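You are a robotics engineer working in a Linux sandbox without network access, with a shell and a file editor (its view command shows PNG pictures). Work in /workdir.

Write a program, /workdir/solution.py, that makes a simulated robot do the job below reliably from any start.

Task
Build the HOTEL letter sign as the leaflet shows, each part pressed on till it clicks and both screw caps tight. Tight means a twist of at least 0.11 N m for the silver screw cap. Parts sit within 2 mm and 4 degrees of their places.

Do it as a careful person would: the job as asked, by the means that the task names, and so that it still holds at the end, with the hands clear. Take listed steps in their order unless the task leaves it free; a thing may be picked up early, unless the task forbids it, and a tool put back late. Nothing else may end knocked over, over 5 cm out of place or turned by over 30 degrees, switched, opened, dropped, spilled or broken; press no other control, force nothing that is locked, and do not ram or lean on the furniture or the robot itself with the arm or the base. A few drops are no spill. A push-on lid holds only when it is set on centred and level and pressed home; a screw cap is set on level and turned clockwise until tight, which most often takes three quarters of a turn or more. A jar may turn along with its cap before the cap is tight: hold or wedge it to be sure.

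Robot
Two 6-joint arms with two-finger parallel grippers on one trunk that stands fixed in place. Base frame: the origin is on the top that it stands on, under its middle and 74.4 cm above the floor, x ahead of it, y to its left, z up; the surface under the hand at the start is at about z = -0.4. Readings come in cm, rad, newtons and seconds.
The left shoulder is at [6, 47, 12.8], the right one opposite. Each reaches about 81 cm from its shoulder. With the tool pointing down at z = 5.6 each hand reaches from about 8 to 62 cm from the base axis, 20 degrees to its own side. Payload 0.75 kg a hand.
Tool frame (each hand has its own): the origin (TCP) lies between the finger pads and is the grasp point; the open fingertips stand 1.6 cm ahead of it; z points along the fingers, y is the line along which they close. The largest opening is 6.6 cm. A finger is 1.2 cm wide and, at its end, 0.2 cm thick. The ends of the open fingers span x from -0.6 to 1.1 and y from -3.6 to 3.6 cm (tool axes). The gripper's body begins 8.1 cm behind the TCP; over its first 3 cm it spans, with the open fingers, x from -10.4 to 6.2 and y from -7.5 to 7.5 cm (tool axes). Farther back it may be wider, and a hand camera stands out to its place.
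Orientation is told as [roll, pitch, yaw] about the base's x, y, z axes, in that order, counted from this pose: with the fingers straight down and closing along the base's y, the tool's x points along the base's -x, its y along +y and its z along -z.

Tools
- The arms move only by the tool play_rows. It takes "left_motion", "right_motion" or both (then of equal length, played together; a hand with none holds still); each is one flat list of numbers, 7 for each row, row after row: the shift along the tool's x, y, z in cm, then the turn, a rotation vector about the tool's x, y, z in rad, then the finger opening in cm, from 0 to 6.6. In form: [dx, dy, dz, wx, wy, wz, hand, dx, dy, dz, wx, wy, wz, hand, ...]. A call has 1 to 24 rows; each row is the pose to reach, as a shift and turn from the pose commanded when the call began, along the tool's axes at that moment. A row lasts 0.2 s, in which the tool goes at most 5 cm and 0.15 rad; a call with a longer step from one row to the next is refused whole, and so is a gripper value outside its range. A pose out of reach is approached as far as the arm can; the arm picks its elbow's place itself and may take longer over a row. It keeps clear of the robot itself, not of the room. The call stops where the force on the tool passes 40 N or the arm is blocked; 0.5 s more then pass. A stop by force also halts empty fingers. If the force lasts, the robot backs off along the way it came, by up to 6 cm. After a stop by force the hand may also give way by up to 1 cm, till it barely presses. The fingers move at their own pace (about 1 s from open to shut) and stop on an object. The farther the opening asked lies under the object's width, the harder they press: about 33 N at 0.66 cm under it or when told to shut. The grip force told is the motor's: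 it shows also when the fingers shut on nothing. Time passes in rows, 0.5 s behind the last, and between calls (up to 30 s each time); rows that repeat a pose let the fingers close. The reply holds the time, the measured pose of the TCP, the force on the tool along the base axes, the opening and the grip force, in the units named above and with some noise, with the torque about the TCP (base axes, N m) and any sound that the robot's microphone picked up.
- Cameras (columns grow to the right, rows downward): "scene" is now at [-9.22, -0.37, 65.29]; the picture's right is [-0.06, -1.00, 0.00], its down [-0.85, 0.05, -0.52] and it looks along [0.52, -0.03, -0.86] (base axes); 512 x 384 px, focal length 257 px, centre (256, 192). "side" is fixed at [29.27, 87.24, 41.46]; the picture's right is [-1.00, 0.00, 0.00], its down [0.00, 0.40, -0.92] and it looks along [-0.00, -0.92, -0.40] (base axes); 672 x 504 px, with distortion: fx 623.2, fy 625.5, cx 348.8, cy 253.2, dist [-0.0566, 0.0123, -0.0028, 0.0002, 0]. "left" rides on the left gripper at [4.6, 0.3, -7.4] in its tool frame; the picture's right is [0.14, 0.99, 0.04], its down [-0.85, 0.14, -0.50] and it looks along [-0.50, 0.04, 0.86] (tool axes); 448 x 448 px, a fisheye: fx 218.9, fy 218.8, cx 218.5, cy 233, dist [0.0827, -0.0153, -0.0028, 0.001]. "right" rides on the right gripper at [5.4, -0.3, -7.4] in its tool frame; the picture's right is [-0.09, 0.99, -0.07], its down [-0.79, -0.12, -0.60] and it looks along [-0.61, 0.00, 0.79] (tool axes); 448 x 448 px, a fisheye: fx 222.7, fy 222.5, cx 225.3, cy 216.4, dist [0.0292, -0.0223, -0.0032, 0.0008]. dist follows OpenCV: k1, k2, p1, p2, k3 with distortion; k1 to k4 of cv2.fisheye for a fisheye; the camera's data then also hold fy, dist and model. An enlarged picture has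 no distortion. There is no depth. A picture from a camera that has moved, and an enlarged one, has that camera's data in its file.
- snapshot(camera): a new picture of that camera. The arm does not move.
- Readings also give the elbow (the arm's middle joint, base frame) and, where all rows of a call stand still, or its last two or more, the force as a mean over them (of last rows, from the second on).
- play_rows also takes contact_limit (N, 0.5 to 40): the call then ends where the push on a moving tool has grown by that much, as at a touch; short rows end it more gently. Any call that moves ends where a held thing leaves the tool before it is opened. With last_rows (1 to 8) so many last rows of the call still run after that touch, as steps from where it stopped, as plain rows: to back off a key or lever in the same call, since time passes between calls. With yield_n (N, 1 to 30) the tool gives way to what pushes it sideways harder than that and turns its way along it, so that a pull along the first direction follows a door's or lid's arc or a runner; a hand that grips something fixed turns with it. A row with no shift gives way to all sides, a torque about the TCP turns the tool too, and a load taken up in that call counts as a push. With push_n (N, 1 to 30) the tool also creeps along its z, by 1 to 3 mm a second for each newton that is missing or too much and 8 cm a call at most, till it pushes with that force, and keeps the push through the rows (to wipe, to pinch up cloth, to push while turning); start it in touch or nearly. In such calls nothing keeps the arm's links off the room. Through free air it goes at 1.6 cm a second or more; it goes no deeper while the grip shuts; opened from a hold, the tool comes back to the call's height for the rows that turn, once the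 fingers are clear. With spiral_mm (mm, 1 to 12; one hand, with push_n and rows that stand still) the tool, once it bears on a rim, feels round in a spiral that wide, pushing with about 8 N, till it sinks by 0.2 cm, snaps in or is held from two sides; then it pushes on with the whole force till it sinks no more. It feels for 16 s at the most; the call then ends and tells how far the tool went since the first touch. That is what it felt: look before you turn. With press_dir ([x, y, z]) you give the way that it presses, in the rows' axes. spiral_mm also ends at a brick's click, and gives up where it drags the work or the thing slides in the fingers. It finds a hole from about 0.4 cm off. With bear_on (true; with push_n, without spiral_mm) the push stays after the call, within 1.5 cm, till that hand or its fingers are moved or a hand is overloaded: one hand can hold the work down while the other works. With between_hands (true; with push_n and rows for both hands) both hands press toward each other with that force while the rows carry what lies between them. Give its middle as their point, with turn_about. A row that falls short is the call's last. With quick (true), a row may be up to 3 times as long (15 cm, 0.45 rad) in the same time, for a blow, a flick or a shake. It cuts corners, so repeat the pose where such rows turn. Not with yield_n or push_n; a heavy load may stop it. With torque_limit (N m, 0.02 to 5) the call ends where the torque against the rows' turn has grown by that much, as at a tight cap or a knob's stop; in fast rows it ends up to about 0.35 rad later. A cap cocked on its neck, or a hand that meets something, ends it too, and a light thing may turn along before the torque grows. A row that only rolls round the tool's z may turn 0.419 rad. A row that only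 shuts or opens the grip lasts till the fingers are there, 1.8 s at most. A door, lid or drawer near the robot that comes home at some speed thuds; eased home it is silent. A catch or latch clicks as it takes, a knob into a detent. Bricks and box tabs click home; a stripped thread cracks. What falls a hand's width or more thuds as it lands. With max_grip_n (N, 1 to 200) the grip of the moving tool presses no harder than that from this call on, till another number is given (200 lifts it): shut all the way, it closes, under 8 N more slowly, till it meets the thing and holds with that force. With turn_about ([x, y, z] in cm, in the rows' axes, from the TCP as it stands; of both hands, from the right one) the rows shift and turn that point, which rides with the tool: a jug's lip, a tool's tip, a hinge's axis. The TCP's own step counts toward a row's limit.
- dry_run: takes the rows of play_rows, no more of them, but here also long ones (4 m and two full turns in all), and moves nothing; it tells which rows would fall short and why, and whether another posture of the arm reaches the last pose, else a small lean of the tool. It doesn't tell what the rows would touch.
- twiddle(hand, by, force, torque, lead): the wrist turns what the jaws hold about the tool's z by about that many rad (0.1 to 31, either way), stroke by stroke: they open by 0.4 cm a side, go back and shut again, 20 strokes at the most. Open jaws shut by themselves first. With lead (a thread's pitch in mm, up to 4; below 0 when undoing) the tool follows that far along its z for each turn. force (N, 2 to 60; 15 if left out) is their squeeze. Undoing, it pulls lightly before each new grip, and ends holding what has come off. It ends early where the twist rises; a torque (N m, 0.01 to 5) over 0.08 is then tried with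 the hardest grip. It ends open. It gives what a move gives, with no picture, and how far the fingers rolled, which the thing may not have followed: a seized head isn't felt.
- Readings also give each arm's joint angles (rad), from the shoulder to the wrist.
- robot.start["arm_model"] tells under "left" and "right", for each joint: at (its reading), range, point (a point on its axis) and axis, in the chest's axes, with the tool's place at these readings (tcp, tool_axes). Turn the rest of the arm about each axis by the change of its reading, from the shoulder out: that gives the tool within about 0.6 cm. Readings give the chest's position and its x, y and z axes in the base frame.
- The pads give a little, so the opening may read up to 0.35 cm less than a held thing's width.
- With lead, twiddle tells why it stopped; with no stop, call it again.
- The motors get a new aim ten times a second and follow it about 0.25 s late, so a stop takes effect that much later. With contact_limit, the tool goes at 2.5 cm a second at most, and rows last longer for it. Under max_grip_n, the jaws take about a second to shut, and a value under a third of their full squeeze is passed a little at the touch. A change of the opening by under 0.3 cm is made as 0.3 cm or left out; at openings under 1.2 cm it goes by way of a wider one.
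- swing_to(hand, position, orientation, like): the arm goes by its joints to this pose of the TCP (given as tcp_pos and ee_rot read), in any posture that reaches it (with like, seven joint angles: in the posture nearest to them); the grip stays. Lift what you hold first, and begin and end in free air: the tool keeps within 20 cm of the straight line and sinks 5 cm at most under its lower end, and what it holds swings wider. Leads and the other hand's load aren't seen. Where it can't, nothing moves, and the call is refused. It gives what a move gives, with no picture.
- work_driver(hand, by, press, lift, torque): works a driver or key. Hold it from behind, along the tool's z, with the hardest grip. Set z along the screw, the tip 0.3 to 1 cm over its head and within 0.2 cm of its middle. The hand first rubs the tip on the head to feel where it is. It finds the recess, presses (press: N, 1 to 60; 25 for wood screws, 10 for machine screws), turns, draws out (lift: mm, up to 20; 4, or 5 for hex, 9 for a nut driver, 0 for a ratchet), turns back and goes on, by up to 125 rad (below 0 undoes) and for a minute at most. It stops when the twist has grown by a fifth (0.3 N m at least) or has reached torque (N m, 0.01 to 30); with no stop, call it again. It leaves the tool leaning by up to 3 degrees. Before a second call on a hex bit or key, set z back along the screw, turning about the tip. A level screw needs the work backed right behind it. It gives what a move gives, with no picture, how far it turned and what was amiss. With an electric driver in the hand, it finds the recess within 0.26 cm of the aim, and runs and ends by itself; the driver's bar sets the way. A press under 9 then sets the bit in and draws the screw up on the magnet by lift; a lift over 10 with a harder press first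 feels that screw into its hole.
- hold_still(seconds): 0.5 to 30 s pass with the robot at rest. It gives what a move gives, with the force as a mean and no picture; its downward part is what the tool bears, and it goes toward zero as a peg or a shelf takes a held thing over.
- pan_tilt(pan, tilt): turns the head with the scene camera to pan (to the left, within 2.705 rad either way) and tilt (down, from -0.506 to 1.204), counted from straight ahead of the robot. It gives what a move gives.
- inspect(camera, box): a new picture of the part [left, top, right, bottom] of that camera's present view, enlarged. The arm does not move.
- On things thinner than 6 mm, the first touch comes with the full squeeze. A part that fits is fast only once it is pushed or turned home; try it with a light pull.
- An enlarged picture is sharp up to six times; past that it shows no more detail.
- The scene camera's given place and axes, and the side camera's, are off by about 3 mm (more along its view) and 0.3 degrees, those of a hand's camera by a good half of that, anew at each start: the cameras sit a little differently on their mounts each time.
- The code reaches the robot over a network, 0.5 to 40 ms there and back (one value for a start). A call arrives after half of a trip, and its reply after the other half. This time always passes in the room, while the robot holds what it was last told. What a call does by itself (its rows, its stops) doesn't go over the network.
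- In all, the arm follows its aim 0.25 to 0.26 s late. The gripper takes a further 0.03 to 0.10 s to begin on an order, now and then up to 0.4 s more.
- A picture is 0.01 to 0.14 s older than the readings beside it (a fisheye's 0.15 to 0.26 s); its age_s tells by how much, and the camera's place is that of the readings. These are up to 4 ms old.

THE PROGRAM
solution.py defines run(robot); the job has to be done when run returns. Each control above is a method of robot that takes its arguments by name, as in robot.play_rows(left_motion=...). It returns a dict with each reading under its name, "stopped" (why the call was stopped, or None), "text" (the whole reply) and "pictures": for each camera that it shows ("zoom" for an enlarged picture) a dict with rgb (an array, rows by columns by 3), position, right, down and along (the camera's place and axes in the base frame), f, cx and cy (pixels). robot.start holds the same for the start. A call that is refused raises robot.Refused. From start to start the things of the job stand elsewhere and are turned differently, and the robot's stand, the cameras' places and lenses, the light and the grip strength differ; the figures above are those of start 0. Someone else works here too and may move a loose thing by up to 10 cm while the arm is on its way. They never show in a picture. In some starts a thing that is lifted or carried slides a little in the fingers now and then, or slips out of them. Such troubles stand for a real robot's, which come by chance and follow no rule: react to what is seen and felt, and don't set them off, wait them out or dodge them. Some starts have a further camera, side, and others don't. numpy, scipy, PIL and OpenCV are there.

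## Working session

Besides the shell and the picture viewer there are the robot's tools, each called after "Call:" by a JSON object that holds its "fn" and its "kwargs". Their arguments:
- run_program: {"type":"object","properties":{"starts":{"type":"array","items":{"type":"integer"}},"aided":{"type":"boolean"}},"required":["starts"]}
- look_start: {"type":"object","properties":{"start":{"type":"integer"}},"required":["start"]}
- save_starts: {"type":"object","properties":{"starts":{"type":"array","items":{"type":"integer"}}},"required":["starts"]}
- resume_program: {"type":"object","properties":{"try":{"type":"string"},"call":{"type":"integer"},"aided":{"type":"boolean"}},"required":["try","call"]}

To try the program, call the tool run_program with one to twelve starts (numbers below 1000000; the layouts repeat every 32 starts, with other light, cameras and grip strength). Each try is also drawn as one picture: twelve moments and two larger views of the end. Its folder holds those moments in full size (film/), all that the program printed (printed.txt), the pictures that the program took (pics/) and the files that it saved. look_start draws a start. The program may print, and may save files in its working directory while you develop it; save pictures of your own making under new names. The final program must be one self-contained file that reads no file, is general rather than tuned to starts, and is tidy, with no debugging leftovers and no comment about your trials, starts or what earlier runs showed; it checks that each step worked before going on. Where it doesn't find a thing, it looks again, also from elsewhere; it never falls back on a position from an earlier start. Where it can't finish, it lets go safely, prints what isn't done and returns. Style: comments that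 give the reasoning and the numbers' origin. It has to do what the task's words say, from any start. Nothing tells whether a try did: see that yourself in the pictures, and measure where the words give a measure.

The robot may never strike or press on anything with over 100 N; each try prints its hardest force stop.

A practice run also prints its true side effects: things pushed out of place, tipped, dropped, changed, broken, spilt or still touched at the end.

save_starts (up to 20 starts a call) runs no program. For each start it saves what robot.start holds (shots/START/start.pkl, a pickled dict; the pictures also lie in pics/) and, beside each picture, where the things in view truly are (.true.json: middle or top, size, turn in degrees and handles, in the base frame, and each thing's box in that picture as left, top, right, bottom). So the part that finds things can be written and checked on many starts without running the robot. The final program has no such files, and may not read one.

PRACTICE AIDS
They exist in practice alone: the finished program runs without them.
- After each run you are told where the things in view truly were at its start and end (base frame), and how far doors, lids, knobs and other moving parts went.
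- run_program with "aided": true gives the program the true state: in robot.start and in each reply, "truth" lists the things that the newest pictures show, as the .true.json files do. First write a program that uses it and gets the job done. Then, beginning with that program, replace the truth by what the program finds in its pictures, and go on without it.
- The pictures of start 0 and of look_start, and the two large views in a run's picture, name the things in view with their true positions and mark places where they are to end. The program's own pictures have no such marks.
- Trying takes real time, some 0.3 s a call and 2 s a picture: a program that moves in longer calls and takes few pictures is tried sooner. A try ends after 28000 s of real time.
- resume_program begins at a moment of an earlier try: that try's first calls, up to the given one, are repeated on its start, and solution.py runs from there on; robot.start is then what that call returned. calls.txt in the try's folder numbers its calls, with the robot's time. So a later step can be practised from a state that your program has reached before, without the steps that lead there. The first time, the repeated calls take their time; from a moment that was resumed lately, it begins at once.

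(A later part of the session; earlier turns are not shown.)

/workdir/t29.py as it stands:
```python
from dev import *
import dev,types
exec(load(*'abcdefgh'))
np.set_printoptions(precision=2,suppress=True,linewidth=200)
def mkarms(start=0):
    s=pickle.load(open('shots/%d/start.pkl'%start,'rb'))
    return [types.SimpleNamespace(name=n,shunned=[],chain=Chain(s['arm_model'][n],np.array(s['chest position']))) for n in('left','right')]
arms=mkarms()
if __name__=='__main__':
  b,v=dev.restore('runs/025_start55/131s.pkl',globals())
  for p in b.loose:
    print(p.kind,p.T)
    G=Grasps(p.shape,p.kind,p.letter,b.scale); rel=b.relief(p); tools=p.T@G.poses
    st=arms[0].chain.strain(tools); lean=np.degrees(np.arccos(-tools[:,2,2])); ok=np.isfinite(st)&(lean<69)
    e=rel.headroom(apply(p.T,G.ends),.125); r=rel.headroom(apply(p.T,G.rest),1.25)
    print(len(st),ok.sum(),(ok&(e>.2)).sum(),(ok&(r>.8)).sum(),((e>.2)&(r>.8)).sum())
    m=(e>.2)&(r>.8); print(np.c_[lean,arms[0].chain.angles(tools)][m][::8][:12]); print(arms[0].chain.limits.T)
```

```bash
cd /workdir && cat src/i_job.py src/j_run.py
```

```text
# --------------------------------------------------------------------------
# Handling the parts
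# --------------------------------------------------------------------------

# How far above its seat a part first touches: the depth of the slot or the
# groove, the height of the module, the pegs or the stud.
ENTRY = dict(module=SIZE["slot_z"], block=SIZE["module_z"] - SIZE["slot_z"], face=SIZE["peg_z"],
             bar=SIZE["groove_z"], cap=SIZE["stud_z"])
TIGHT = 0.11                                       # N m, as the task gives it


class Fitter:
    """Takes, carries, inserts and fastens parts. One arm works while the other rests."""

    def __init__(self, robot, arms, bench):
        self.robot, self.arms, self.bench, self.arm = robot, arms, bench, None

    def use(self, arm):
        """Puts the working arm to rest and takes another, or none."""
        if self.arm and self.arm is not arm:
            self.arm.travel(self.arm.rest, self.bench.relief(), WIDEST)
            self.arm.stops = 0
        self.arm = arm

    def calibrate(self, arm):
        """Looks at the sign from several poses, first from a height that no error can bridge."""
        self.use(arm)
        bench, shoulder, mounted = self.bench, arm.chain.shoulder, False
        side = np.sign(shoulder[1])
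        way = (bench.plate.T[:3, 3] + (0, 15 * side, 0) - shoulder) * [1, 1, 0]
        x, y, _ = shoulder + unit(way) * np.clip(norm(way), 32, 48)
        for dx, height, yaw, lean in ((0, 20, 0, 0), (4, 15, -0.9, 0.1), (9, 11, 0.7, -0.2)):
            turn = spun("y", lean) @ spun("z", yaw * side) @ DOWN
            arm.go([pose((x + dx, y, bench.level + height), turn)], WIDEST, 4.0)
            mounted = mounted or arm.find_mount()
            arm.look(bench.things())
        if not arm.calibrated:
            raise Mishap("the hand camera doesn't see the bench as it should")

    def look_at(self, part):
        return self.arm.look(self.bench.things(part) + [self.bench.mat], [part])

    def take(self, move):
        """Picks a part up, unless a closer look calls for another plan."""
        self.use(move.arm)
        arm, bench, part = move.arm, self.bench, move.part
        # The first look is from above, whatever the grasp: a grazing view misjudges distance.
        axis = np.cross((part.T @ move.grasp)[:3, 2], -UP)
        upright = np.r_[0, 0, 0, unit(axis) * max(0, np.arcsin(norm(axis)) - 0.35)]
        arm.travel(backed(moved(part.T, upright) @ move.grasp, 4.5), bench.relief(), WIDEST)
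        found, score = bench.find_again(self.look_at(part), part)
        if score < least_score(part.kind) - 0.05:
            bench.refute(part)
            raise Mishap("the part isn't where it was")
        change = gap(part.T, found.T)
        part.T, part.tops = found.T, found.tops
        if norm(change[:3]) > 0.5 or norm(change[3:]) > 0.2:
            return False
        if upright.any():
            arm.go([backed(part.T @ move.grasp, 4.5)])
        self.close_on(move, spread((0.12, 0.12, 0.03), (0.005, 0.005, 0.03)))
        return True

    def close_on(self, move, covariance):
        """Takes a last look from 2 cm, goes down and shuts the fingers."""
        arm, part = move.arm, move.part
        opening = opening_for(move, self.bench.relief(part))
        for _ in range(3):
            arm.settle(backed(part.T @ move.grasp, 2), 0.25, 2, opening)
            fit = fit_body(self.look_at(part), part, self.bench.things(part), covariance)
            if fit.score < least_score(part.kind) - 0.2:
                raise Mishap("the part has just been moved")
            part.T = fit.T
            if arm.settle(part.T @ move.grasp, 0.13, 3, give_up=0.6) < 0.35:
                break
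        else:
            raise Mishap("the fingers don't get round the part")
        arm.play([arm.aim], 0)
        # The pads give by about 1 mm.
        if abs(arm.width + 0.1 - move.width) > 0.25:
            raise Mishap("the fingers didn't get the part")
        # Closing has centred and aligned it.
        slide = gap(inv(move.grasp), inv(arm.T) @ part.T) * [1, 0, 1, 0, 1, 0]
        arm.held, arm.hold, arm.grip = part, moved(inv(move.grasp), slide), arm.width
        part.seat = None

    def hand_over(self, place, move):
        """Holds the part out, for the other hand to take."""
        giver, bench = self.arm, self.bench
        self.carry(place)
        self.check_hold()
        self.arm = move.arm
        self.arm.travel(backed(move.part.T @ move.grasp, 6), bench.relief(), move.width + SLACK)
        self.look_at(move.part)
        self.close_on(move, spread((0.2, 0.2, 0.03), 0.02, self.arm.T))
        giver.release(6)
        giver.travel(giver.rest, bench.relief(), WIDEST)

    def carry(self, T):
        """Brings the held part to a pose."""
        self.arm.travel(T @ inv(self.arm.hold), self.bench.relief(self.arm.held))

    def check_hold(self):
        """Looks where the hand is, and how the part sits in it."""
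        arm, bench, part = self.arm, self.bench, self.arm.held
        if arm.width < arm.grip - 0.5:
            raise Mishap("the part has slipped out")
        part.T = arm.T @ arm.hold
        near_sign = bench.plate.distance(part.T[:3, 3]) < 7
        view = arm.look(bench.sign() if near_sign else bench.things(part) + [bench.mat], bench.loose)
        view.T = inv(arm.T) @ arm.calibration.poses(arm.q)[1]
        # Between the fingers it can slide along the tool's x and z, and turn about y. The
        # depth of the narrow bar and caps shows only to 3 mm, worse than the grasp gave it.
        depth = 0.02 if part.kind in ("bar", "cap") else 0.15
        fit = fit_body(view, part.at(arm.hold), [], spread((0.15, 0.05, depth), (0.03, 0.05, 0.02)))
        if fit.score < 0.85:
            depth = depth if part.kind == "bar" else 0.45
            slid = fit_body(view, part.at(arm.hold), [], spread((0.45, 0.05, depth), (0.03, 0.15, 0.02)))
            fit = slid if slid.score > fit.score + 0.1 else fit
        if fit.score < 0.4:
            raise Mishap("the part doesn't sit in the fingers as it should")
        arm.hold, part.T = fit.T, arm.T @ fit.T

    def set_down(self, T):
        """Lets the held part go at a pose just below it."""
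        arm, part = self.arm, self.arm.held
        if norm(gap(T, levelled(T))) > 0.1:
            # It is to tip upright by itself; the next look tells whether it has.
            arm.settle(T @ inv(arm.hold), 0.12, 3)
            part.tops = np.array([0.2, 0, 0, 0])
        else:
            arm.settle(raised(T, 0.3) @ inv(arm.hold), 0.3, 1)
            arm.lower(0.3, 0)
        part.T = levelled(arm.T @ arm.hold)
        part.T = raised(part.T, -self.bench.relief(part).headroom(part.points()))
        arm.release()

    def put_away(self):
        """Sets the held part down on one of the nearest free places that the hand can get to."""
        arm, part = self.arm, self.arm.held
        part.T, relief = arm.T @ arm.hold, self.bench.relief(part)
        places = np.array([T for T, _ in free_places(part, relief, self.bench.level)])
        tools = places @ inv(arm.hold)
        room = relief.headroom(apply(tools, np.vstack(hand_points(arm.grip + SLACK))), 1.25)
        cost = (arm.chain.strain(tools) + 100 * ramp(room, 0.1, -0.1) + 5 * tools[:, 2, 2]
                + 0.05 * norm(places[:, :3, 3] - part.T[:3, 3]) + np.random.rand(len(places)))
        self.carry(raised(places[cost.argmin()], 2))
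        self.set_down(places[cost.argmin()])

    def insert(self, seat):
        """Sets the held part on its seat so that it sinks in. The play is only 0.3 mm."""
        arm, part = self.arm, self.arm.held
        entry = ENTRY[part.kind] * self.bench.scale
        rim = raised(seat, entry)
        if part.kind == "bar":
            # Too long to drop in all at once, it is tilted to dip in with one corner.
            along, front = seat[:3, 1] * np.sign(apply(inv(arm.hold), TIP)[1]), -self.bench.plate.T[:3, 1]
            rim = moved(rim, np.r_[0.2 * UP - 0.6 * along - 0.3 * front,
                                   np.cross(UP, 0.02 * along + 0.13 * front)])
        self.carry(raised(rim, 2))
        self.check_hold()
        # Each try pushes the part a little up between the fingers, so it seems to sink less.
        # A cap has to sink further, or it would tip off the stud.
        for sunk in (0.3,) * 3 if part.kind == "cap" else (0.2, 0.15, 0.1, 0.05):
            arm.settle(raised(rim, 0.45) @ inv(arm.hold), 0.2, 2)
            self.check_hold()
            arm.settle(arm.above(rim @ inv(arm.hold), 0.15), 0.1, 3)
            arm.lower(arm.offset_from(seat)[2] - entry + 0.3, 2)
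            if part.kind == "bar":
                inside = self.slide_into_corner(seat, front, along)
            else:
                # On the rim, it is stirred until it drops in. Not so a block:
                # 3 N sideways lever the module under it out of its slot.
                if part.kind == "cap" or arm.offset_from(seat)[2] > entry - 0.22 and part.kind != "block":
                    arm.stir()
                inside = arm.offset_from(seat)[2] < entry - sunk and norm(arm.offset_from(seat)[:2]) < 0.3
            if inside or self.robot.clicks:
                return
        raise Mishap("the part doesn't go in")

    def slide_into_corner(self, seat, front, along):
        """Slides the bar's low corner to the groove's front wall and along it to the end,
        where the rest can drop in. Tells whether both walls have stopped it."""
        arm = self.arm
        arm.slide(np.linspace(0.2 * front, 1.6 * front, 8) + 0.2 * ROUND[:8])
        for stroke in range(10):
            before = arm.offset_from(seat)
            if abs(before @ front) > 0.4 or before @ along > 0.8:
                break
            arm.slide(np.linspace(0.1 * along, 0.4 * along, 5) + 0.25 * (ROUND[1:6] - ROUND[0]))
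            # Friction alone reads up to 6 N, more as it breaks away; 12 N would shift the mat.
            if stroke and -arm.force @ along > 8 and (arm.offset_from(seat) - before) @ along < 0.12:
                arm.play([arm.aim_for(arm.q)])
                arm.lower(0.3, 2)
                return True
        return False

    def seen_in_seat(self, part):
        """The pose in which the hand camera sees an inserted part; None if it isn't in its seat."""
        view = self.arm.look(self.bench.sign(part), self.bench.loose + [part])
        fit = fit_body(view, part, self.bench.sign(part), spread((0.1, 0.1, 0.2), 0.03))
        off = part.at(fit.T).points() - part.points()
        if fit.score > 0.68 and norm(off[:, :2]).max() < 0.35 and abs(off[:, 2].mean()) < ENTRY[part.kind] - 0.1:
            return fit.T
        return None

    def stands_out(self, part):
        """How far an inserted part is above its seat."""
        T = self.seen_in_seat(part)
        if T is None:
            part.doubts, part.bottomed = part.doubts + 1, False
            raise Mishap("the part isn't in its seat")
        return (T - part.T)[2, 3]

    def go_above(self, part):
        """Brings the fingertips of the hand that is better placed over a seated part."""
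        scale = self.bench.scale
        self.use(min(self.arms, key=lambda arm: pressing_pose(arm, part, part.T, scale)[0]
                     + (arm is not self.arm)))
        _, tool, opening = pressing_pose(self.arm, part, part.T, scale)
        self.arm.travel(raised(tool, 2.6), self.bench.relief(), opening)
        return tool

    def press_home(self, part, clicks):
        """Presses on an inserted part with the fingertips, harder and harder until it clicks.

        Pressing from the grip would do worse: the fingers slide from about 22 N
        on, and they twist the part, which levers out the one beneath.
        """
        tool = self.go_above(part)
        arm, high = self.arm, max(self.stands_out(part), 0.15)  # the catch bears 1.5 mm before home
        arm.settle(arm.above(raised(tool, high), 0.35), 0.2, 3)
        arm.lower(high + 0.2, 3)
        aim, force = arm.aim_for(arm.q), 3
        part.doubts += 1
        # Catches take up to 25 N, friction in the joints some more; at 40 N the robot stops.
        for goal in (18, 24, 29, 33, 36, 39, 42):
            if self.robot.clicks < clicks and norm(arm.force) < 33 and high > -0.5:
                arm.push(-np.outer(np.r_[np.linspace(force, goal, 4)[1:], goal], UP), aim)
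                force, high = goal, (arm.T - tool)[2, 3]
                part.bottomed = abs(high) < 0.15
        arm.push(-np.outer(np.linspace(force, 0, 4)[1:], UP), aim)
        arm.go([raised(tool, 2.6)])

    def screw_on(self, cap):
        """Turns a cap clockwise, stroke by stroke, until it is tight. The stops hold the plate."""
        if not (self.arm and self.arm.held):
            self.go_above(cap)
        arm, earlier, width = self.arm, len(cap.twists), 2 * cap.shape.half[0]

        def hand(roll, tool=cap.T @ pose(turn=DOWN) @ pose((0.1, 0, 0) - TIP)):
            """That pose of the tool, turned about the stud until the wrist has this roll."""
            return cap.T @ flat(0, 0, 0, arm.calibration.angles(tool)[5] - roll) @ inv(cap.T) @ tool

        def tight():
            # While the cap runs free, the reading is the wrist's own friction, 0.1 N m at
            # most, with a noise of 0.03. A weak grip slips on the cap at little over TIGHT.
            net = np.array(cap.twists[earlier:]) - min(0.1, np.median(cap.twists[:24] or 0))
            return net[-2:].sum() / 2 > TIGHT + 0.07 or net[-8:].sum() / 8 > TIGHT

        # The thread has nearly four turns, a stroke 0.8 of one.
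        for _ in range(10):
            if not arm.held:
                arm.go([raised(hand(roll), 1.6) for roll in (arm.q[5], 0, -2.6)], width + SLACK)
                arm.settle(raised(hand(-2.6), 1.6), 0.25, 2)
                self.stands_out(cap)
                cap.doubts = 0
                if arm.settle(hand(-2.6), 0.1, 3, give_up=0.6) > 0.35:
                    continue                       # a finger has come down on top of it
                arm.play([arm.aim], 0)
                if arm.width < width - 0.35:
                    raise Mishap("the fingers didn't get the cap")
            roll, tool = arm.q[5], raised(arm.T, -0.1)
            while roll < 2.4 and not tight():
                roll += 0.42
                arm.go([hand(roll, tool)])
                cap.twists.append(arm.torque[2])
            arm.release(1.5)
            if tight():
                break
        return tight() and self.stands_out(cap) < 0.35


# --------------------------------------------------------------------------
# The job
# --------------------------------------------------------------------------

# The leaflet's steps after the first (the plate lies in its stops): which parts, and how many.
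STEPS = dict(module=5, block=5, face=5, bar=1, cap=2)
# A part takes two to five actions, an upside-down bar ten. After so many in vain, the job is given up.
PATIENCE = 50


class Job:
    """Decides what to do next from what is known, so it can go on after any mishap."""

    def __init__(self, robot):
        self.robot = Listener(robot)
        self.arms = [Arm(self.robot, "left"), Arm(self.robot, "right")]
        self.bench = self.camera = self.fitter = None
        # In turn, so that a false find (a lamp mirrored in the plate) doesn't keep it from the others.
        self.lookouts = itertools.cycle(itertools.product(self.arms, ((42, 32), (24, 40), (38, 10), (15, 12))))

    def open_seats(self):
        done = [(part.kind, part.seat) for part in self.bench.seated if part.fast] if self.bench else []
        return [(kind, i) for kind in STEPS for i in range(STEPS[kind]) if (kind, i) not in done]

    def begin(self):
        """Clears the view, and finds the plate and the parts."""
        for arm in self.arms:
            arm.swing(arm.chain.angles(arm.rest))
        for pan, tilt in ((0, 1.0), (0.2, 0.9), (-0.2, 1.1)):
            self.robot.pan_tilt(pan=pan, tilt=tilt)
            view = panorama(self.robot)
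            plate = find_plate(view)
            if plate:
                self.bench, self.camera = Bench(view, *plate), view.T
                self.bench.search(view)
                self.fitter = Fitter(self.robot, self.arms, self.bench)
                return
        raise Mishap("the plate is nowhere to be seen")

    def survey(self):
        self.fitter.use(None)
        view = panorama(self.robot)
        view.T = self.camera
        self.bench.review(view)
        self.bench.search(view)

    def look_around(self):
        """Looks for missing parts again, and then with the hand cameras from all over the bench."""
        bench = self.bench
        self.survey()
        for _ in range(8):
            if bench.missing():
                arm, (x, y) = next(self.lookouts)
                self.fitter.use(arm)
                spot = flat(x, y * np.sign(arm.chain.shoulder[1]), bench.level + 14, np.random.uniform(-0.5, 0.5))
                arm.travel(spot @ pose(turn=DOWN), bench.relief(), WIDEST)
                bench.search(arm.look(bench.things() + [bench.mat]))
        if bench.missing():
            bench.refuted.clear()
            raise Mishap("a part is nowhere to be seen")

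    def recover(self):
        """Sets down what is held, draws the arms in and looks over the bench anew."""
        fitter = self.fitter
        if not fitter:
            return
        if fitter.arm:
            fitter.arm.shunned.append(fitter.arm.T)
        # Unless seen to be gone, what has come loose is under the uppermost part next to the hand.
        uppermost = {(part.kind == "bar", part.seat): part for part in self.bench.seated
                     if part.fast and part.kind != "cap"}
        tips = np.array([apply(arm.T, TIP) for arm in self.arms])
        for part in sorted(uppermost.values(), key=lambda part: part.distance(tips).min())[:self.robot.pops]:
            part.fast, part.was_fast, part.doubts = False, True, 0
        self.robot.pops = 0
        for arm in sorted(self.arms, key=lambda arm: arm.held is not None):
            if arm.held or norm((arm.T - arm.rest)[:3, 3]) > 5:
                fitter.arm = arm
                if arm.stops > 2:
                    # Its own way out is barred again and again, so the robot is to find one.
                    arm.stops = 0
                    arm.swing(arm.chain.angles(arm.rest))
                if arm.held in self.bench.loose and arm.width > 0.5:
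                    arm.go([raised(arm.T, 2)])
                    arm.swing(arm.q)
                    fitter.put_away()
                else:
                    arm.release()
                    arm.swing(arm.q)
                fitter.use(None)
        self.survey()

    def choose(self):
        """The next part and its seat, from the pairing that needs the fewest regrasps."""
        bench, kind = self.bench, self.open_seats()[0][0]
        numbers = [i for other, i in self.open_seats() if other == kind]
        parts = [part for part in bench.loose if part.kind == kind]
        costs = np.full((len(parts), len(numbers)), 100.0)
        for (j, part), (k, i) in itertools.product(enumerate(parts), enumerate(numbers)):
            if part.letter in ("", LETTERS[i]):
                costs[j, k] = min(4, direct_cost(bench, self.arms, part, seats_of(bench, kind, i)))
        j, k = min(zip(*linear_sum_assignment(costs)), key=lambda pair: costs[pair])
        return parts[j], numbers[k]

    def move(self, part, number=None):
        """Brings a part one move nearer to the seat with that number or, with none, out of the way."""
        bench, fitter = self.bench, self.fitter
        moves = next_moves(bench, self.arms, part, [] if number is None else seats_of(bench, part.kind, number))
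        if not moves:
            bench.refute(part)
            raise Mishap("there is no way to grasp the " + part.kind)
        if not fitter.take(moves[0]):
            return
        move = moves[-1]
        if len(moves) > 1:
            fitter.hand_over(moves[0].target, move)
        if move.last:
            self.robot.clicks = 0
            fitter.insert(move.target)
            part.T, part.seat, part.was_fast, part.doubts = move.target, number, False, 0
            bench.loose.remove(part)
            bench.seated.append(part)
            if part.kind != "cap":
                move.arm.release()
        else:
            fitter.carry(raised(move.target, 2))
            fitter.check_hold()
            fitter.set_down(move.target)

    def fasten(self, parts):
        """Makes the last of these seated parts fast; any others lie under it."""
        robot, fitter, part = self.robot, self.fitter, parts[-1]
        home = robot.clicks >= len(parts) and part.kind != "cap"
        if not home and (part.doubts >= 2 or robot.clicks < len(parts) - 1):
            self.bench.unseat(part)
            if part.kind != "bar" or not part.bottomed:
                raise Mishap("the part has to come out again")
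            # Down on the groove's floor with no click: it is upside down.
            part.T, part.tops = rolled(part.T, 2), np.array([1, -1, -1, -1])
        elif part.kind == "cap":
            home = fitter.screw_on(part)
        elif not home:
            fitter.press_home(part, len(parts))
            home = robot.clicks >= len(parts)
            if not home and part.doubts >= 2 and part.bottomed and part.was_fast:
                home = fitter.stands_out(part) < 0.07
            seen = fitter.seen_in_seat(part) if home and part.kind == "block" else None
            if seen is not None:
                # A block may sit a degree askew, which is more than its face's play.
                part.T = moved(part.T, gap(part.T, seen) * [1, 1, 0, 0, 0, 1])
        if home:
            robot.clicks = 0
            for part in parts:
                part.fast = True
            for arm in self.arms:
                arm.shunned.clear()
            if not self.open_seats():
                self.survey()

    def advance(self):
        """Does the next thing that the first open step needs."""
        bench = self.bench
        if not bench:
            return self.begin()
        for arm in self.arms:
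            if not arm.calibrated:
                self.fitter.calibrate(arm)
        unfastened = [part for part in bench.seated if not part.fast]
        unfastened = [part for part in unfastened if part.kind != "cap"] or unfastened
        if unfastened:
            part, number = unfastened[-1], unfastened[-1].seat
        elif any(part.kind == self.open_seats()[0][0] for part in bench.loose):
            part, number = self.choose()
        else:
            return self.look_around()
        in_place = part.at(seats_of(bench, part.kind, number)[0])
        for other in bench.loose:
            if other is not part and in_place.distance(other.points()).min() < (0.5 if unfastened else 1):
                return self.move(other)
        return self.fasten(unfastened) if unfastened else self.move(part, number)


def run(robot):
    job, trouble = Job(robot), False
    actions = collections.Counter()
    while max(actions.values(), default=0) < PATIENCE + 5:
        still_open = len(job.open_seats())
        actions[still_open] += 1
        try:
            if trouble:
                job.recover()
                trouble = False
            if still_open and actions[still_open] <= PATIENCE:
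                job.advance()
            else:
                if job.fitter:
                    job.fitter.use(None)
                break
        # numpy raises the other two where a picture or a plan leaves nothing to compute with.
        except (Mishap, ValueError, IndexError) as mishap:
            print("Trying anew:", mishap)
            trouble = True
    todo = [f"{kind} {i + 1}" for kind, i in job.open_seats()]
    print("Not done: " + ", ".join(todo) if todo else "The sign is built.")
```

```bash
cd /workdir && cat src/f_survey.py; ./dr 055 | head -120
```

```text
# --------------------------------------------------------------------------
# Finding things with the scene camera
# --------------------------------------------------------------------------

TABLE_Z = -0.4                                     # roughly, as the task gives it
MAT_Z = 0.8                                        # the wooden mat's thickness
BENCH = np.array([(68, 60, 3), (68, -56, 3), (4, 36, 0), (4, -36, 0), (30, 66, 0), (30, -60, 0)])
SIDES = [pose(turn=np.pi / 2 * np.array(quarters)) for quarters in  # the six ways to lie
         ((0, 0, 0), (0, 1, 0), (1, 0, 0), (0, -1, 0), (-1, 0, 0), (2, 0, 0))]


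def panorama(robot):
    """Enlarged pictures of the whole bench, joined to one of about 15 px/cm."""
    whole = View(robot.snapshot(camera="scene")["pictures"]["scene"])
    size = np.array(whole.rgb.shape[1::-1])
    tile = size / min(6, 1150 / whole.f[0])
    corners = np.clip(whole.project(BENCH), 0, size)
    low, high = corners.min(0), corners.max(0)
    lefts, tops = (np.linspace(low[k], high[k] - tile[k], int(np.ceil((high - low)[k] / tile[k])))
                   for k in (0, 1))
    return joined([robot.inspect(camera="scene", box=[x, y, x + tile[0], y + tile[1]])
                   ["pictures"]["zoom"] for y in tops for x in lefts])


def joined(tiles):
    """The tiles share their camera and differ only in where its axis meets them."""
    centres = np.array([(tile["cx"], tile["cy"]) for tile in tiles])
    shifts = centres.max(0) - centres
    size = np.int32(shifts.max(0) + np.shape(tiles[0]["rgb"])[1::-1])
    total = 0
    for tile, shift in zip(tiles, shifts):
        rgb = np.asarray(tile["rgb"], np.float32)
        total = total + cv2.warpAffine(np.dstack([rgb, np.ones_like(rgb[..., 0])]),
                                       np.c_[np.eye(2), shift], size)
    view = View(dict(tiles[0], cx=centres[:, 0].max(), cy=centres[:, 1].max(),
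                     rgb=total[..., :3] / np.maximum(total[..., 3:], 1e-6)))
    view.usable = cv2.erode(np.uint8(total[..., 3] > 0.5), np.ones((5, 5)), borderValue=0)
    return view


def table_grey(view):
    """The colour of the bare table in front of the robot, which tells the cast of the light."""
    return np.median(view.sample(view.project(np.linspace((9, -30, 0), (9, 30, 0), 60))), 0)


def find_plate(view):
    """The plate's pose and the kit's scale, or None. Also levels the view by the plate."""
    r, g, b = cv2.split(cv2.GaussianBlur(view.rgb, (0, 0), 1) / table_grey(view))
    blue = np.uint8((b > 1.3 * r) & (b > 1.2 * g))  # halfway from grey to the plate's colour
    outlines = cv2.findContours(blue, cv2.RETR_EXTERNAL, cv2.CHAIN_APPROX_NONE)[0]
    if not outlines:
        return None
    top = TABLE_Z + MAT_Z + SIZE["plate_z"]
    rim = view.on_level(max(outlines, key=cv2.contourArea)[:, 0], top)
    (x, y), (a, b), angle = cv2.minAreaRect(np.float32(rim[:, :2]))
    # One picture can't tell a small plate from a far one, so a plate of medium
    # size is fitted at the distance where it looks right, and then slid along
    # the line of sight, and scaled, until it lies on the mat.
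    eye = view.T[:3, 3]
    middle = eye + ((x, y, top) - eye) * (2 * SIZE["plate_x"] + 0.3) / max(a, b)
    yaw = np.radians(angle if a > b else angle + 90)
    shape, fits = plate_shape().done(), []
    for turn in (0, np.pi):
        plate = Body(shape, flat(*middle, yaw + turn))
        plate.T = fit_body(view, plate, [], spread((0.3, 0.3, 0.8), 0.005, view.T)).T
        fits.append(fit_body(view, plate, [], spread(0.3, 0.01)))
    fit = max(fits, key=lambda f: f.score)
    if fit.score < 0.7:
        return None
    view.T = levelled(fit.T) @ inv(fit.T) @ view.T
    eye = view.T[:3, 3]
    scale = (top - eye[2]) / (fit.T[2, 3] - eye[2])
    return flat(*(eye + scale * (fit.T[:3, 3] - eye)), yaw_of(fit.T)), scale


def surroundings(plate, scale):
    """Boxes round the table, the wall behind it, the leaflet, the head's pole and the arms' feet."""
    def solid(T, *sides):
        return Body(Shape(1).box(*sides).done(), T, "room")
    table = raised(plate, -(SIZE["plate_z"] + SIZE["mat_z"]) * scale)
    leaflet = plate @ pose((0, SIZE["leaflet_y"] * scale, -1.3), (-SIZE["leaflet_lean"], 0, 0))
    x = SIZE["leaflet_x"] * scale
    things = [solid(table, -120, 120, -60, 80, -5, 0), solid(table, -120, 120, 45, 80, 0, 38),
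              solid(leaflet, -x, x, 0, 8, -5, 31),
              solid(pose(), -6, 5.5, -5.5, 5.5, -2, 3), solid(pose(), -12, 2.5, -3, 3, 0, 20)]
    # A foot is a thin octagon, 20 cm across, with a turret of 14 cm on it. The
    # shoulder above that always turns its narrow side to the hand.
    for side, (x, y) in itertools.product((-47, 47), ((10.2, 4.6), (7.4, 7.4), (4.6, 10.2))):
        things += [solid(pose((6, side, 0)), *np.multiply((-x, x, -y, y), share), -2, top)
                   for share, top in ((1, 0.4), (0.68, 8), (0.35, 18))]
    return things


def tints(rgb, grey):
    """How much (0 to 1) colours look like each kind of part, given the table's grey.

    In logarithms, green over blue is 0.2 to 0.4 on the mat and above 0.65 on a
    face; red over green exceeds that by 0.4 on the bar, even under glare; red over
    blue is about 0.5 on the mat, -0.5 on the plate, and near 0 on white, grey or silver.
    """
    r, g, b = np.moveaxis(np.log((rgb + 10) / (grey + 10)), -1, 0)
    red = ramp(r - g - np.clip(g - b, 0, 0.25), 0.2, 0.45)
    plain = ramp(np.maximum(abs(r - b - 0.03), abs(r - g)), 0.38, 0.2)
    yellow = ramp(g - b, 0.42, 0.6) * (1 - red)
    wood = (r > b) * (1 - red - yellow)            # which a cap mirrors
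    return dict(bar=red, face=yellow, block=plain, module=np.maximum(plain, 0.5 * yellow),
                cap=np.maximum(plain, 0.6 * wood))


def resting_turns(kind, letter, way):
    """Orientations to try: on the faces a part is laid out on, on the others, or propped up."""
    # Of the letters, only an L has another outline when it lies upside down.
    usual, other, step = dict(module=((0, 1, 3), (2,), 10), bar=((0,), (1,), 2), cap=((0,), (1,), 180)
                              ).get(kind, ((0,), range(1, 5 + (letter == "L")), 6))
    if way == "propped":
        slope, step = (0.15, 4) if kind == "bar" else (0.7, max(15, 2 * step))
        sides = [pose(turn=(x, y, 0)) for x, y in circle(0, 0, slope, 8)]
    else:
        sides = [SIDES[i] for i in (usual if way == "usual" else other)]
        step = step if way == "usual" else min(step, 12)
    yaws = np.radians(np.arange(0, 360 if letter in ("T", "E", "L") else 180, step))
    return [flat(0, 0, 0, yaw) @ side for side in sides for yaw in yaws]


class Survey:
    """Searches a panorama for parts: first coarsely in a view from straight above."""

    DENSITY, TILE, MARGIN = 5, 70, 56              # px/cm; px; px, for half a bar

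    def __init__(self, view, mat, level, grey):
        self.view, self.mat, self.level = view, mat, level
        eye = view.T[:3, 3]
        # 70 x 140 cm of the table, and the margin.
        size = np.array([10, 5]) * self.TILE + 2 * self.MARGIN
        cx, cy = size / 2 + self.DENSITY * (np.array([4, 36]) - eye[1::-1])
        self.above = View(dict(rgb=np.zeros((1, 1, 3)), position=eye, right=(0, -1, 0),
                               down=(-1, 0, 0), along=-UP, cx=cx, cy=cy,
                               f=self.DENSITY * (eye[2] - level)))
        self.floor = self.above.on_level(np.stack(np.meshgrid(*map(np.arange, size)), -1), level)
        pixels = view.project(self.floor)
        rgb = view.sample(pixels, cv2.GaussianBlur(view.rgb, (0, 0), 1.0))
        self.area = self.free = view.shows(pixels)  # where parts may be; where none is known yet
        self.field = edge_field(rgb, 0.5, 0.025)
        self.tints = tints(rgb, grey)

    def covers(self, points):
        """The parts are laid out on or by the mat. Under 8 px/cm, a module can't be told from clutter."""
        return (self.mat.distance(points) < 17) & (norm(points - self.view.T[:3, 3]) < self.view.f[0] / 8)

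    def rule_out(self, bodies, supports=()):
        """Blanks what the bodies hide, their edges, and those of what a part may lie on."""
        edges = self.above.project(visible_edges(self.view, [*bodies, *supports], spacing=1)[0])
        for pixel in np.int32(edges.round()):
            cv2.circle(self.field, pixel, 2, 0, -1)
        self.free = self.beside(bodies, self.free)

    def beside(self, bodies, area):
        """What the bodies leave to be seen of an area."""
        rest, points = area.copy(), self.floor[area] + 0.1 * UP
        rest[area] = ~np.concatenate([hidden(self.view.T[:3, 3], part, bodies)
                                      for part in np.array_split(points, 20)])
        return rest

    def clutter(self):
        """Where things lie that are too large for parts: over 3 cm wide and 90 cm2."""
        odd = (self.tints["block"] < 0.8) | (cv2.blur(norm(self.field), (11, 11)) > 0.3)
        odd &= self.free & (self.mat.distance(self.floor) > 1)
        odd = cv2.morphologyEx(np.uint8(odd), cv2.MORPH_OPEN, np.ones((3 * self.DENSITY,) * 2))
        labels = cv2.connectedComponents(odd)[1]
        odd &= (np.bincount(labels.ravel()) > 90 * self.DENSITY ** 2)[labels]
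        return cv2.dilate(odd, np.ones((7, 7)))

    def guesses(self, part, way, area):
        """Poses at which the part's outline and colour fit, best first."""
        free = area & self.covers(self.floor)
        tint = np.where(free, self.tints[part.kind], 0.3).astype(np.float32)
        field = self.field * free[..., None]
        n, found = self.TILE, []
        yellow = cv2.dilate(np.float32(self.tints["face"] * free), np.ones((3, 3)))
        maps = np.stack([field[..., 0], field[..., 1], tint, yellow])
        windows = np.lib.stride_tricks.sliding_window_view(maps, (n, n), (1, 2))
        busy = (tint > 0.7) & (norm(field) > 0.15)
        turns = resting_turns(part.kind, part.letter, way)
        for top, left in itertools.product(*(range(self.MARGIN, side - self.MARGIN, n)
                                             for side in tint.shape)):
            if busy[top - 10:top + n + 10, left - 10:left + n + 10].sum() < 10:
                continue
            middle = np.array([left, top]) + n // 2
            poses, scores = [], []
            for turn in turns:
                height = self.level - apply(turn, part.shape.points)[:, 2].min()
                poses.append(pose(self.above.on_level(middle, height)) @ turn)
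                layers, spots, weights = self._template(part.at(poses[-1]))
                spots = np.clip(spots - n // 2, 0, np.subtract(tint.shape[::-1], n))
                scores.append(np.tensordot(weights, windows[layers, spots[:, 1], spots[:, 0]], 1))
            which, best = np.argmax(scores, 0), np.max(scores, 0)
            for row, column in np.argwhere(best == cv2.dilate(best, np.ones((9, 9)))):
                found.append((best[row, column], (left + column, top + row), poses[which[row, column]]))
        found.sort(key=lambda guess: -guess[0])
        kept = []
        for _, pixel, T in found[:120]:
            T = pose(self.above.on_level(pixel, T[2, 3]), T[:3, :3])
            if self.covers(T[:3, 3]) and all(norm(gap(T, other)) > 0.8 for other in kept):
                kept.append(T)
        return kept

    def _template(self, body):
        """Which of the maps to read where, and with what weight: edges, the body's
        colour, and LEDs, which are all that sets a module off from the grey table."""
        shape, R, points = body.shape, body.T[:3, :3], body.points()
        front = np.einsum("nfi,ni->nf", shape.normals @ R.T, self.above.T[:3, 3] - points) > 0
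        keep = np.flatnonzero((front[:, 0] != front[:, 1]) | front.all(1) & (shape.kinds == OUTER))
        keep = keep[np.linspace(0, len(keep) - 1, 60).astype(int)]
        pixels, along = in_picture(self.above, points[keep], unit(shape.tangents[keep] @ R.T))
        inside = self.above.project(apply(body.T, shape.core[:16]))
        leds = self.above.project(points[shape.kinds == PRINTED][::4])
        counts = [60, 60, len(inside), len(leds)]
        return (np.repeat(range(4), counts), np.int32(np.vstack([pixels, pixels, inside, leds]).round()),
                np.float32(np.r_[doubled(along).T.ravel() / 60, np.repeat([1 / len(inside), 0.08], counts[2:])]))
== runs/055_start2005 drops 2
 424 MISHAP the fingers didn't get the part
 492 MISHAP the part isn't where it was
      x2
 563 MISHAP there is no way to grasp the module
 636 MISHAP the part isn't where it was
      x5
 981 END Not done: module 5, block 1, block 2, block 3, block 4, block 5, face 1, face 2, face 3, face 4, face
== runs/055_start2021 drops 2
 481 MISHAP the part isn't where it was
      x2
 651 MISHAP there is no way to grasp the module
 742 MISHAP the part isn't where it was
      x4
1161 MISHAP there is no way to grasp the module
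1272 END Not done: module 4, block 1, block 2, block 3, block 4, block 5, face 1, face 2, face 3, face 4, face
== runs/055_start2022 drops 13
 538 MISHAP the part has to come out again
1294 TRUTH h face [18.8  0.2  1.2] [5.5, 7.9, 1.0] found None
== runs/055_start2024 drops 11
 375 MISHAP the fingers didn't get the part
== runs/055_start2026 drops 10
 203 MISHAP the part has to come out again
      x2
1392 MISHAP the fingers didn't get the part
1508 MISHAP a fitted part has come loose
1569 MISHAP the fingers didn't get the part
1651 MISHAP the part isn't in its seat
      x2
1671 MISHAP the part has to come out again
1708 MISHAP the fingers don't get round the part
      x2
1820 TRUTH h face [18.   7.3  0.9] [5.2, 7.4, 0.9] found None
1904 MISHAP the part isn't in its seat
      x2
1952 MISHAP the part has to come out again
2084 MISHAP the part isn't in its seat
2126 MISHAP the part isn't where it was
      x3
2256 MISHAP the part isn't in its seat
2263 MISHAP the part has to come out again
2263 END Not done: face 1, face 5, bar 1, cap 1, cap 2
== runs/055_start2033 drops 14
== runs/055_start2051 drops 13
 410 MISHAP the part isn't where it was
      x2
 675 TRUTH t block [33.6 18.9  4.2] [5.3, 7.6, 2.6] found None
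1285 MISHAP the part isn't in its seat
      x2
1306 MISHAP the part has to come out again
2041 MISHAP the fingers didn't get the part
2055 MISHAP the part isn't where it was
== runs/055_start2052 drops 9
 494 MISHAP the part isn't where it was
1068 MISHAP the fingers didn't get the part
```

```bash
cd /workdir && ./seg 055_start2005 380 570 | cut -c1-200 | head -80; cat pk; cat t69.py
```

```text
 381 #34 look .92/523 [.11 .03 -.1] hold .92 [-0 -.01 -.04 -.01 -.01 0] w 1.03
 384 #35 look .92/418 [-.04 -.07 -.01] hold .86 [.02 .01 -.03 -.02 .01 .01] w 1.03
 389 lower [-.01 -.02 .53 -0 -0 0] [.01 -.08 .16 -0 -.01 -0] [-1.8 -2.7 6.6]
 392 #36 look .92/543 [.03 .04 -.02] STANDS .92 [.03 .04 -.03 .02 0 0]
 399 settle off .40
 401 lower [.4 .5 9.9]
 402 HEARD snap None [-1.2 5.1 17.7]
 402 push 18 [27.07 -6.81 2.43] [-1.2 5.1 17.7]
 403 push 0 [27.01 -6.89 2.55] [-1.1 -3.6 .1]
 404 MOVE module right [26.81 -19.77 2.09] -> [32 -33.31 1.5] stage lean 40 30 w 3.81 cost 4.5 wall 670
 410 #37 look .92/969 [-.03 .06 0] part .66 [.51 -.34 -.44 -0 0 -.01] [0 0 -.89 -1]
 410 #37 look .92/969 [-.03 .06 0] took False .74/0.66 w 6.59 miss [-.55 -.77 5.27]
 410 MOVE module right [27.32 -20.12 1.64] -> [13.12 -19.38 .69] stage lean 20 50 w 3.81 cost 5.6 wall 676
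 412 #38 look .92/944 [.01 -0 -.02] part .78 [.11 -.06 .44 0 -0 .01] [-.01 0 -.89 -1]
 424 #39 look .88/864 [-.01 .03 -0] took None .57 w .00 miss [.14 -.15 -.13]
 424 MISHAP the fingers didn't get the part
 431 #40 SURVEY missing [] scale .952 [25.7 -7.09 1.5]
 431 MOVE module right [16.94 -39.61 1.9] -> [23.16 1.54 2.55] stage lean 39 20 w 3.81 cost 5.3 wall 736
 459 #41 look .97/621 [-.03 .02 .06] part .72 [.75 -.64 -.42 .12 -2.94 .11] [0 -1 -1 0]
 459 #41 look .97/621 [-.03 .02 .06] took False .78/0.77 w 6.59 miss [3.62 1.02 7.4]
 459 MOVE face H right [17.73 -37.51 .88] -> [13.68 -14.66 .12] stage lean 19 10 w 1.81 cost 1.4 wall 763
 466 #42 look .89/667 [-.03 -.02 -.11] part 1.00 [.06 -.06 -.14 .01 .03 0] 
 476 #43 look .83/361 [-.01 -.02 -.02] took True .99 w 1.70 miss [-.05 -.14 -.03]
 479 #44 look .96/257 [-.03 .03 -.06] hold .36/0.74 [-.78 -.03 .95 .05 -.42 -0] w 1.70
 485 lower [-.5 -.5 4.1]
 487 MOVE module right [17.69 -40.24 1.48] -> [26.32 -3.43 2.07] stage lean 30 30 w 3.81 cost 8.1 wall 790
 492 #45 look .97/453 [.02 .02 .17] part .04 [-.07 -.26 -1.26 -0 0 -.04] [0 -1 -1 -1]
 492 #45 look .97/453 [.02 .02 .17] took None .47/0.40 w 6.59 miss [1.56 .13 4.77]
 492 MISHAP the part isn't where it was
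 497 #46 SURVEY missing [] scale .952 [25.7 -7.09 1.5]
 497 MOVE module right [26.81 -19.77 2.09] -> [24.73 -4.41 2.55] stage lean 40 30 w 3.81 cost 4.5 wall 832
 525 #47 look .90/800 [.04 -.02 .07] part .37 [.68 -.65 -.69 3.04 -.21 .42] [0 -1 -1 0]
 525 #47 look .90/800 [.04 -.02 .07] took None .59/0.54 w 6.59 miss [.49 -1.06 4.77]
 525 MISHAP the part isn't where it was
 532 #48 SURVEY missing [] scale .952 [25.7 -7.09 1.5]
 532 MOVE module right [26.81 -19.77 2.09] -> [24.73 -4.41 2.55] stage lean 40 30 w 3.81 cost 5.2 wall 885
 560 #49 look .89/793 [.01 0 -.06] part .65 [.58 -.24 -.32 .76 .02 0] [0 0 -.93 -1]
 560 #49 look .89/793 [.01 0 -.06] took False .64/0.65 w 6.59 miss [-.41 .05 5.99]
 560 MOVE module right [27.38 -20.01 1.77] -> [10.12 -23.85 .22] stage lean 14 30 w 3.81 cost 8.2 wall 902
 563 #50 look .87/726 [.02 .02 -.04] part .83 [-.07 -.45 -.73 2.02 .01 .02] [0 -1 -1 0]
 563 #50 look .87/726 [.02 .02 -.04] took False .83/0.40 w 6.59 miss [-.1 .47 7.46]
 563 MISHAP there is no way to grasp the module
#!/usr/bin/env python3
# pk RUN x,y,z,r n n ... [RUN x,y,z,r n ...]: crops of saved views round a point, with the believed loose parts
from t29 import *
import t29,sys
ims=[]
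for a in sys.argv[1:]:
    if '_' in a: d=a; continue
    if ',' in a: *c,R=map(float,a.split(',')); c=np.array(c); continue
    b,v=dev.restore('runs/%s/%s.pkl'%(d,a),vars(t29)); u=v.project(c); r=int(R*v.f[0]/norm(c-v.T[:3,3])); S=300
    im=cv2.resize(cv2.getRectSubPix(v.rgb,(2*r,2*r),tuple(map(float,u))),(S,S),interpolation=cv2.INTER_CUBIC).clip(0,255).astype('u1')
    L=[p for p in b.loose if norm(p.T[:3,3]-c)<2*R]
    if L:
        for q in (v.project(visible_edges(v,L,b.things(),4)[0])-u)*S/2/r+S/2: cv2.circle(im,np.int32(q),0,(255,0,0),2)
    cv2.putText(im,d[9:]+' '+a,(2,14),0,.5,(0,255,0),2); ims.append(im)
mont(ims,'v/a.png',4,1)
# searches for dropped parts in the panorama after each drop, against the truth
from t29 import *
import t29,sys,re,time
cases=[]
for d in sorted(sum([glob.glob('runs/%s_*'%r) for r in sys.argv[2:]],[])):
    L=open(d+'/log.txt').read().split('\n'); offs=[]; cs=[]
    for i,l in enumerate(L):
        m=re.search(r'DROP (\w+) ([HOTEL]?) ?\[([^\]]*)',l)
        if m: key=(m[1],m[2]); at=np.array(m[3].split(),float)
        m=re.search(r'#(\d+) SURVEY',l)
        if m: n=int(m[1])
        m=re.search(r'TRUTH [^\[]*\[([^\]]*)\]',l)
        if m:
            c=np.array(m[1].split(),float); o=re.search(r'array\(\[([^\]]*)',l)
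            if o: offs.append(np.array(o[1].split(','),float))
            if norm((c-at)[:2])<10: cs.append((d,n,key,c))
    cases+=[(*c[:3],c[3]+np.median(offs,0)) for c in cs]
cases+=[('runs/045_start176',100,('face','O'),np.array([34.84,-.04,3.75])),('runs/045_start176',121,('face','O'),np.array([34.84,-.04,3.75]))]
good=0;tt=0
for d,n,key,c in cases[int(sys.argv[1])::2]:
    b,v=dev.restore('%s/%03ds.pkl'%(d,n),vars(t29)); t=time.time()
    b.loose=[p for p in b.loose if (p.kind,p.letter)!=key or key[0]=='module' and norm(p.T[:3,3]-c)>4]; k=len(b.loose)
    b.missing=lambda b=b:[key]*(len(b.loose)==k)
    b.search(v,[key[0]]); P=b.loose[k:]; tt+=time.time()-t
    if P and norm(P[0].T[:3,3]-c)<.55: good+=1
    else: print(d[9:],n,key,c,'%.0fs'%(time.time()-t),[(p.T[:3,3]-c,int(np.degrees(tilt_of(p.T)))) for p in P],flush=True)
print(good,'of',len(cases[int(sys.argv[1])::2]),int(tt),'s')
```

```bash
cd /workdir && export OMP_NUM_THREADS=1 OPENBLAS_NUM_THREADS=1; grep -nE "DROP|TRUTH|SURVEY" runs/055_start2005/log.txt | head -12 | cut -c1-220; ./pk 055_start2005 29,-18,2,8 037 038 039 040s 047 049 050 046s
```

```text
1:   5 #1 SURVEY missing [] scale 0.952 [25.72 -7.09  1.5 ]
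7:  83 DROP module  [ 33.34 -13.46   5.54]
9:  89 #10 SURVEY missing [] scale 0.952 [25.72 -7.09  1.5 ]
10:  89 TRUTH grey light module [ 32.2 -14.2   2.6] [1.1, 3.8, 1.4] found (array([-5.39, -5.58, -0.52]), 90)
55: 326 DROP module  [18.39 -1.66  5.36]
57: 333 #31 SURVEY missing [] scale 0.952 [25.7  -7.09  1.5 ]
58: 333 TRUTH grey light module [13.7 -1.3  0.5] [1.1, 3.8, 1.4] found (array([ 0.35,  0.03, -0.2 ]), 0)
78: 431 #40 SURVEY missing [] scale 0.952 [25.7  -7.09  1.5 ]
91: 497 #46 SURVEY missing [] scale 0.952 [25.7  -7.09  1.5 ]
96: 532 #48 SURVEY missing [] scale 0.952 [25.7  -7.09  1.5 ]
104: 571 #51 SURVEY missing [('module', '')] scale 0.952 [25.7  -7.09  1.5 ]
105: 571 #52 SURVEY missing [] scale 0.952 [25.7  -7.09  1.5 ]Traceback (most recent call last):
  File "/workdir/./pk", line 9, in <module>
    b,v=dev.restore('runs/%s/%s.pkl'%(d,a),vars(t29)); u=v.project(c); r=int(R*v.f[0]/norm(c-v.T[:3,3])); S=300
        ~~~~~~~~~~~^^^^^^^^^^^^^^^^^^^^^^^^^^^^^^^^^^
  File "/workdir/dev.py", line 37, in restore
    v,T,k,grey,cl,(L,S)=pickle.load(open(f,'rb')); w=G['View'].__new__(G['View']); vars(w).update(v); w.rgb=np.float32(w.rgb)
                                    ~~~~^^^^^^^^
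FileNotFoundError: [Errno 2] No such file or directory: 'runs/055_start2005/039.pkl'
```

View /workdir/v/a.png

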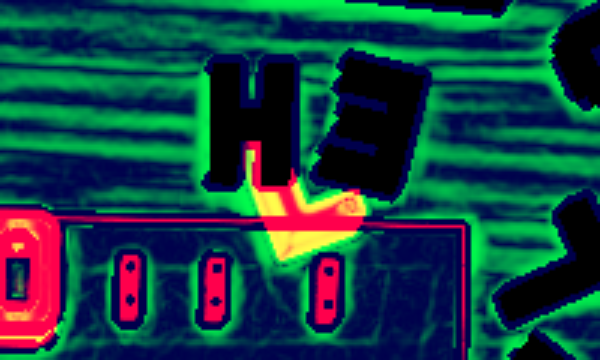

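```bash
cd /workdir && export OMP_NUM_THREADS=1 OPENBLAS_NUM_THREADS=1; ls runs/055_start2005/*.pkl | xargs -n1 basename | tr '\n' ' '; ./pk 055_start2005 29,-18,2,8 009s 031s 040s 046s 037 047 049 050
```

```text
001s.pkl 008.pkl 010s.pkl 011.pkl 016.pkl 021.pkl 026.pkl 029.pkl 031s.pkl 032.pkl 037.pkl 038.pkl 040s.pkl 041.pkl 042.pkl 045.pkl 046s.pkl 047.pkl 048s.pkl 049.pkl 050.pkl 051s.pkl 052s.pkl 053.pkl 054s.pkl 055.pkl 058.pkl 059s.pkl 060.pkl 061s.pkl 062s.pkl 064s.pkl 065.pkl 066.pkl 067.pkl 068.pkl 069s.pkl 070s.pkl 072s.pkl 074s.pkl 075.pkl 076s.pkl 077.pkl Traceback (most recent call last):
  File "/workdir/./pk", line 9, in <module>
    b,v=dev.restore('runs/%s/%s.pkl'%(d,a),vars(t29)); u=v.project(c); r=int(R*v.f[0]/norm(c-v.T[:3,3])); S=300
        ~~~~~~~~~~~^^^^^^^^^^^^^^^^^^^^^^^^^^^^^^^^^^
  File "/workdir/dev.py", line 37, in restore
    v,T,k,grey,cl,(L,S)=pickle.load(open(f,'rb')); w=G['View'].__new__(G['View']); vars(w).update(v); w.rgb=np.float32(w.rgb)
                                    ~~~~^^^^^^^^
FileNotFoundError: [Errno 2] No such file or directory: 'runs/055_start2005/009s.pkl'
```

View /workdir/v/a.png

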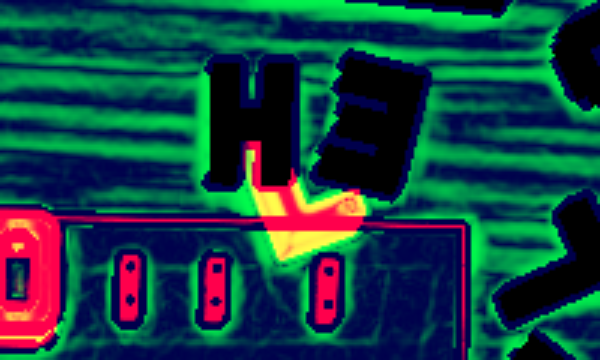

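```bash
cd /workdir && export OMP_NUM_THREADS=1 OPENBLAS_NUM_THREADS=1; ./pk 055_start2005 30,-17,2,8 010s 031s 040s 046s 037 047 049 050 && echo ok
```

```text
ok
```

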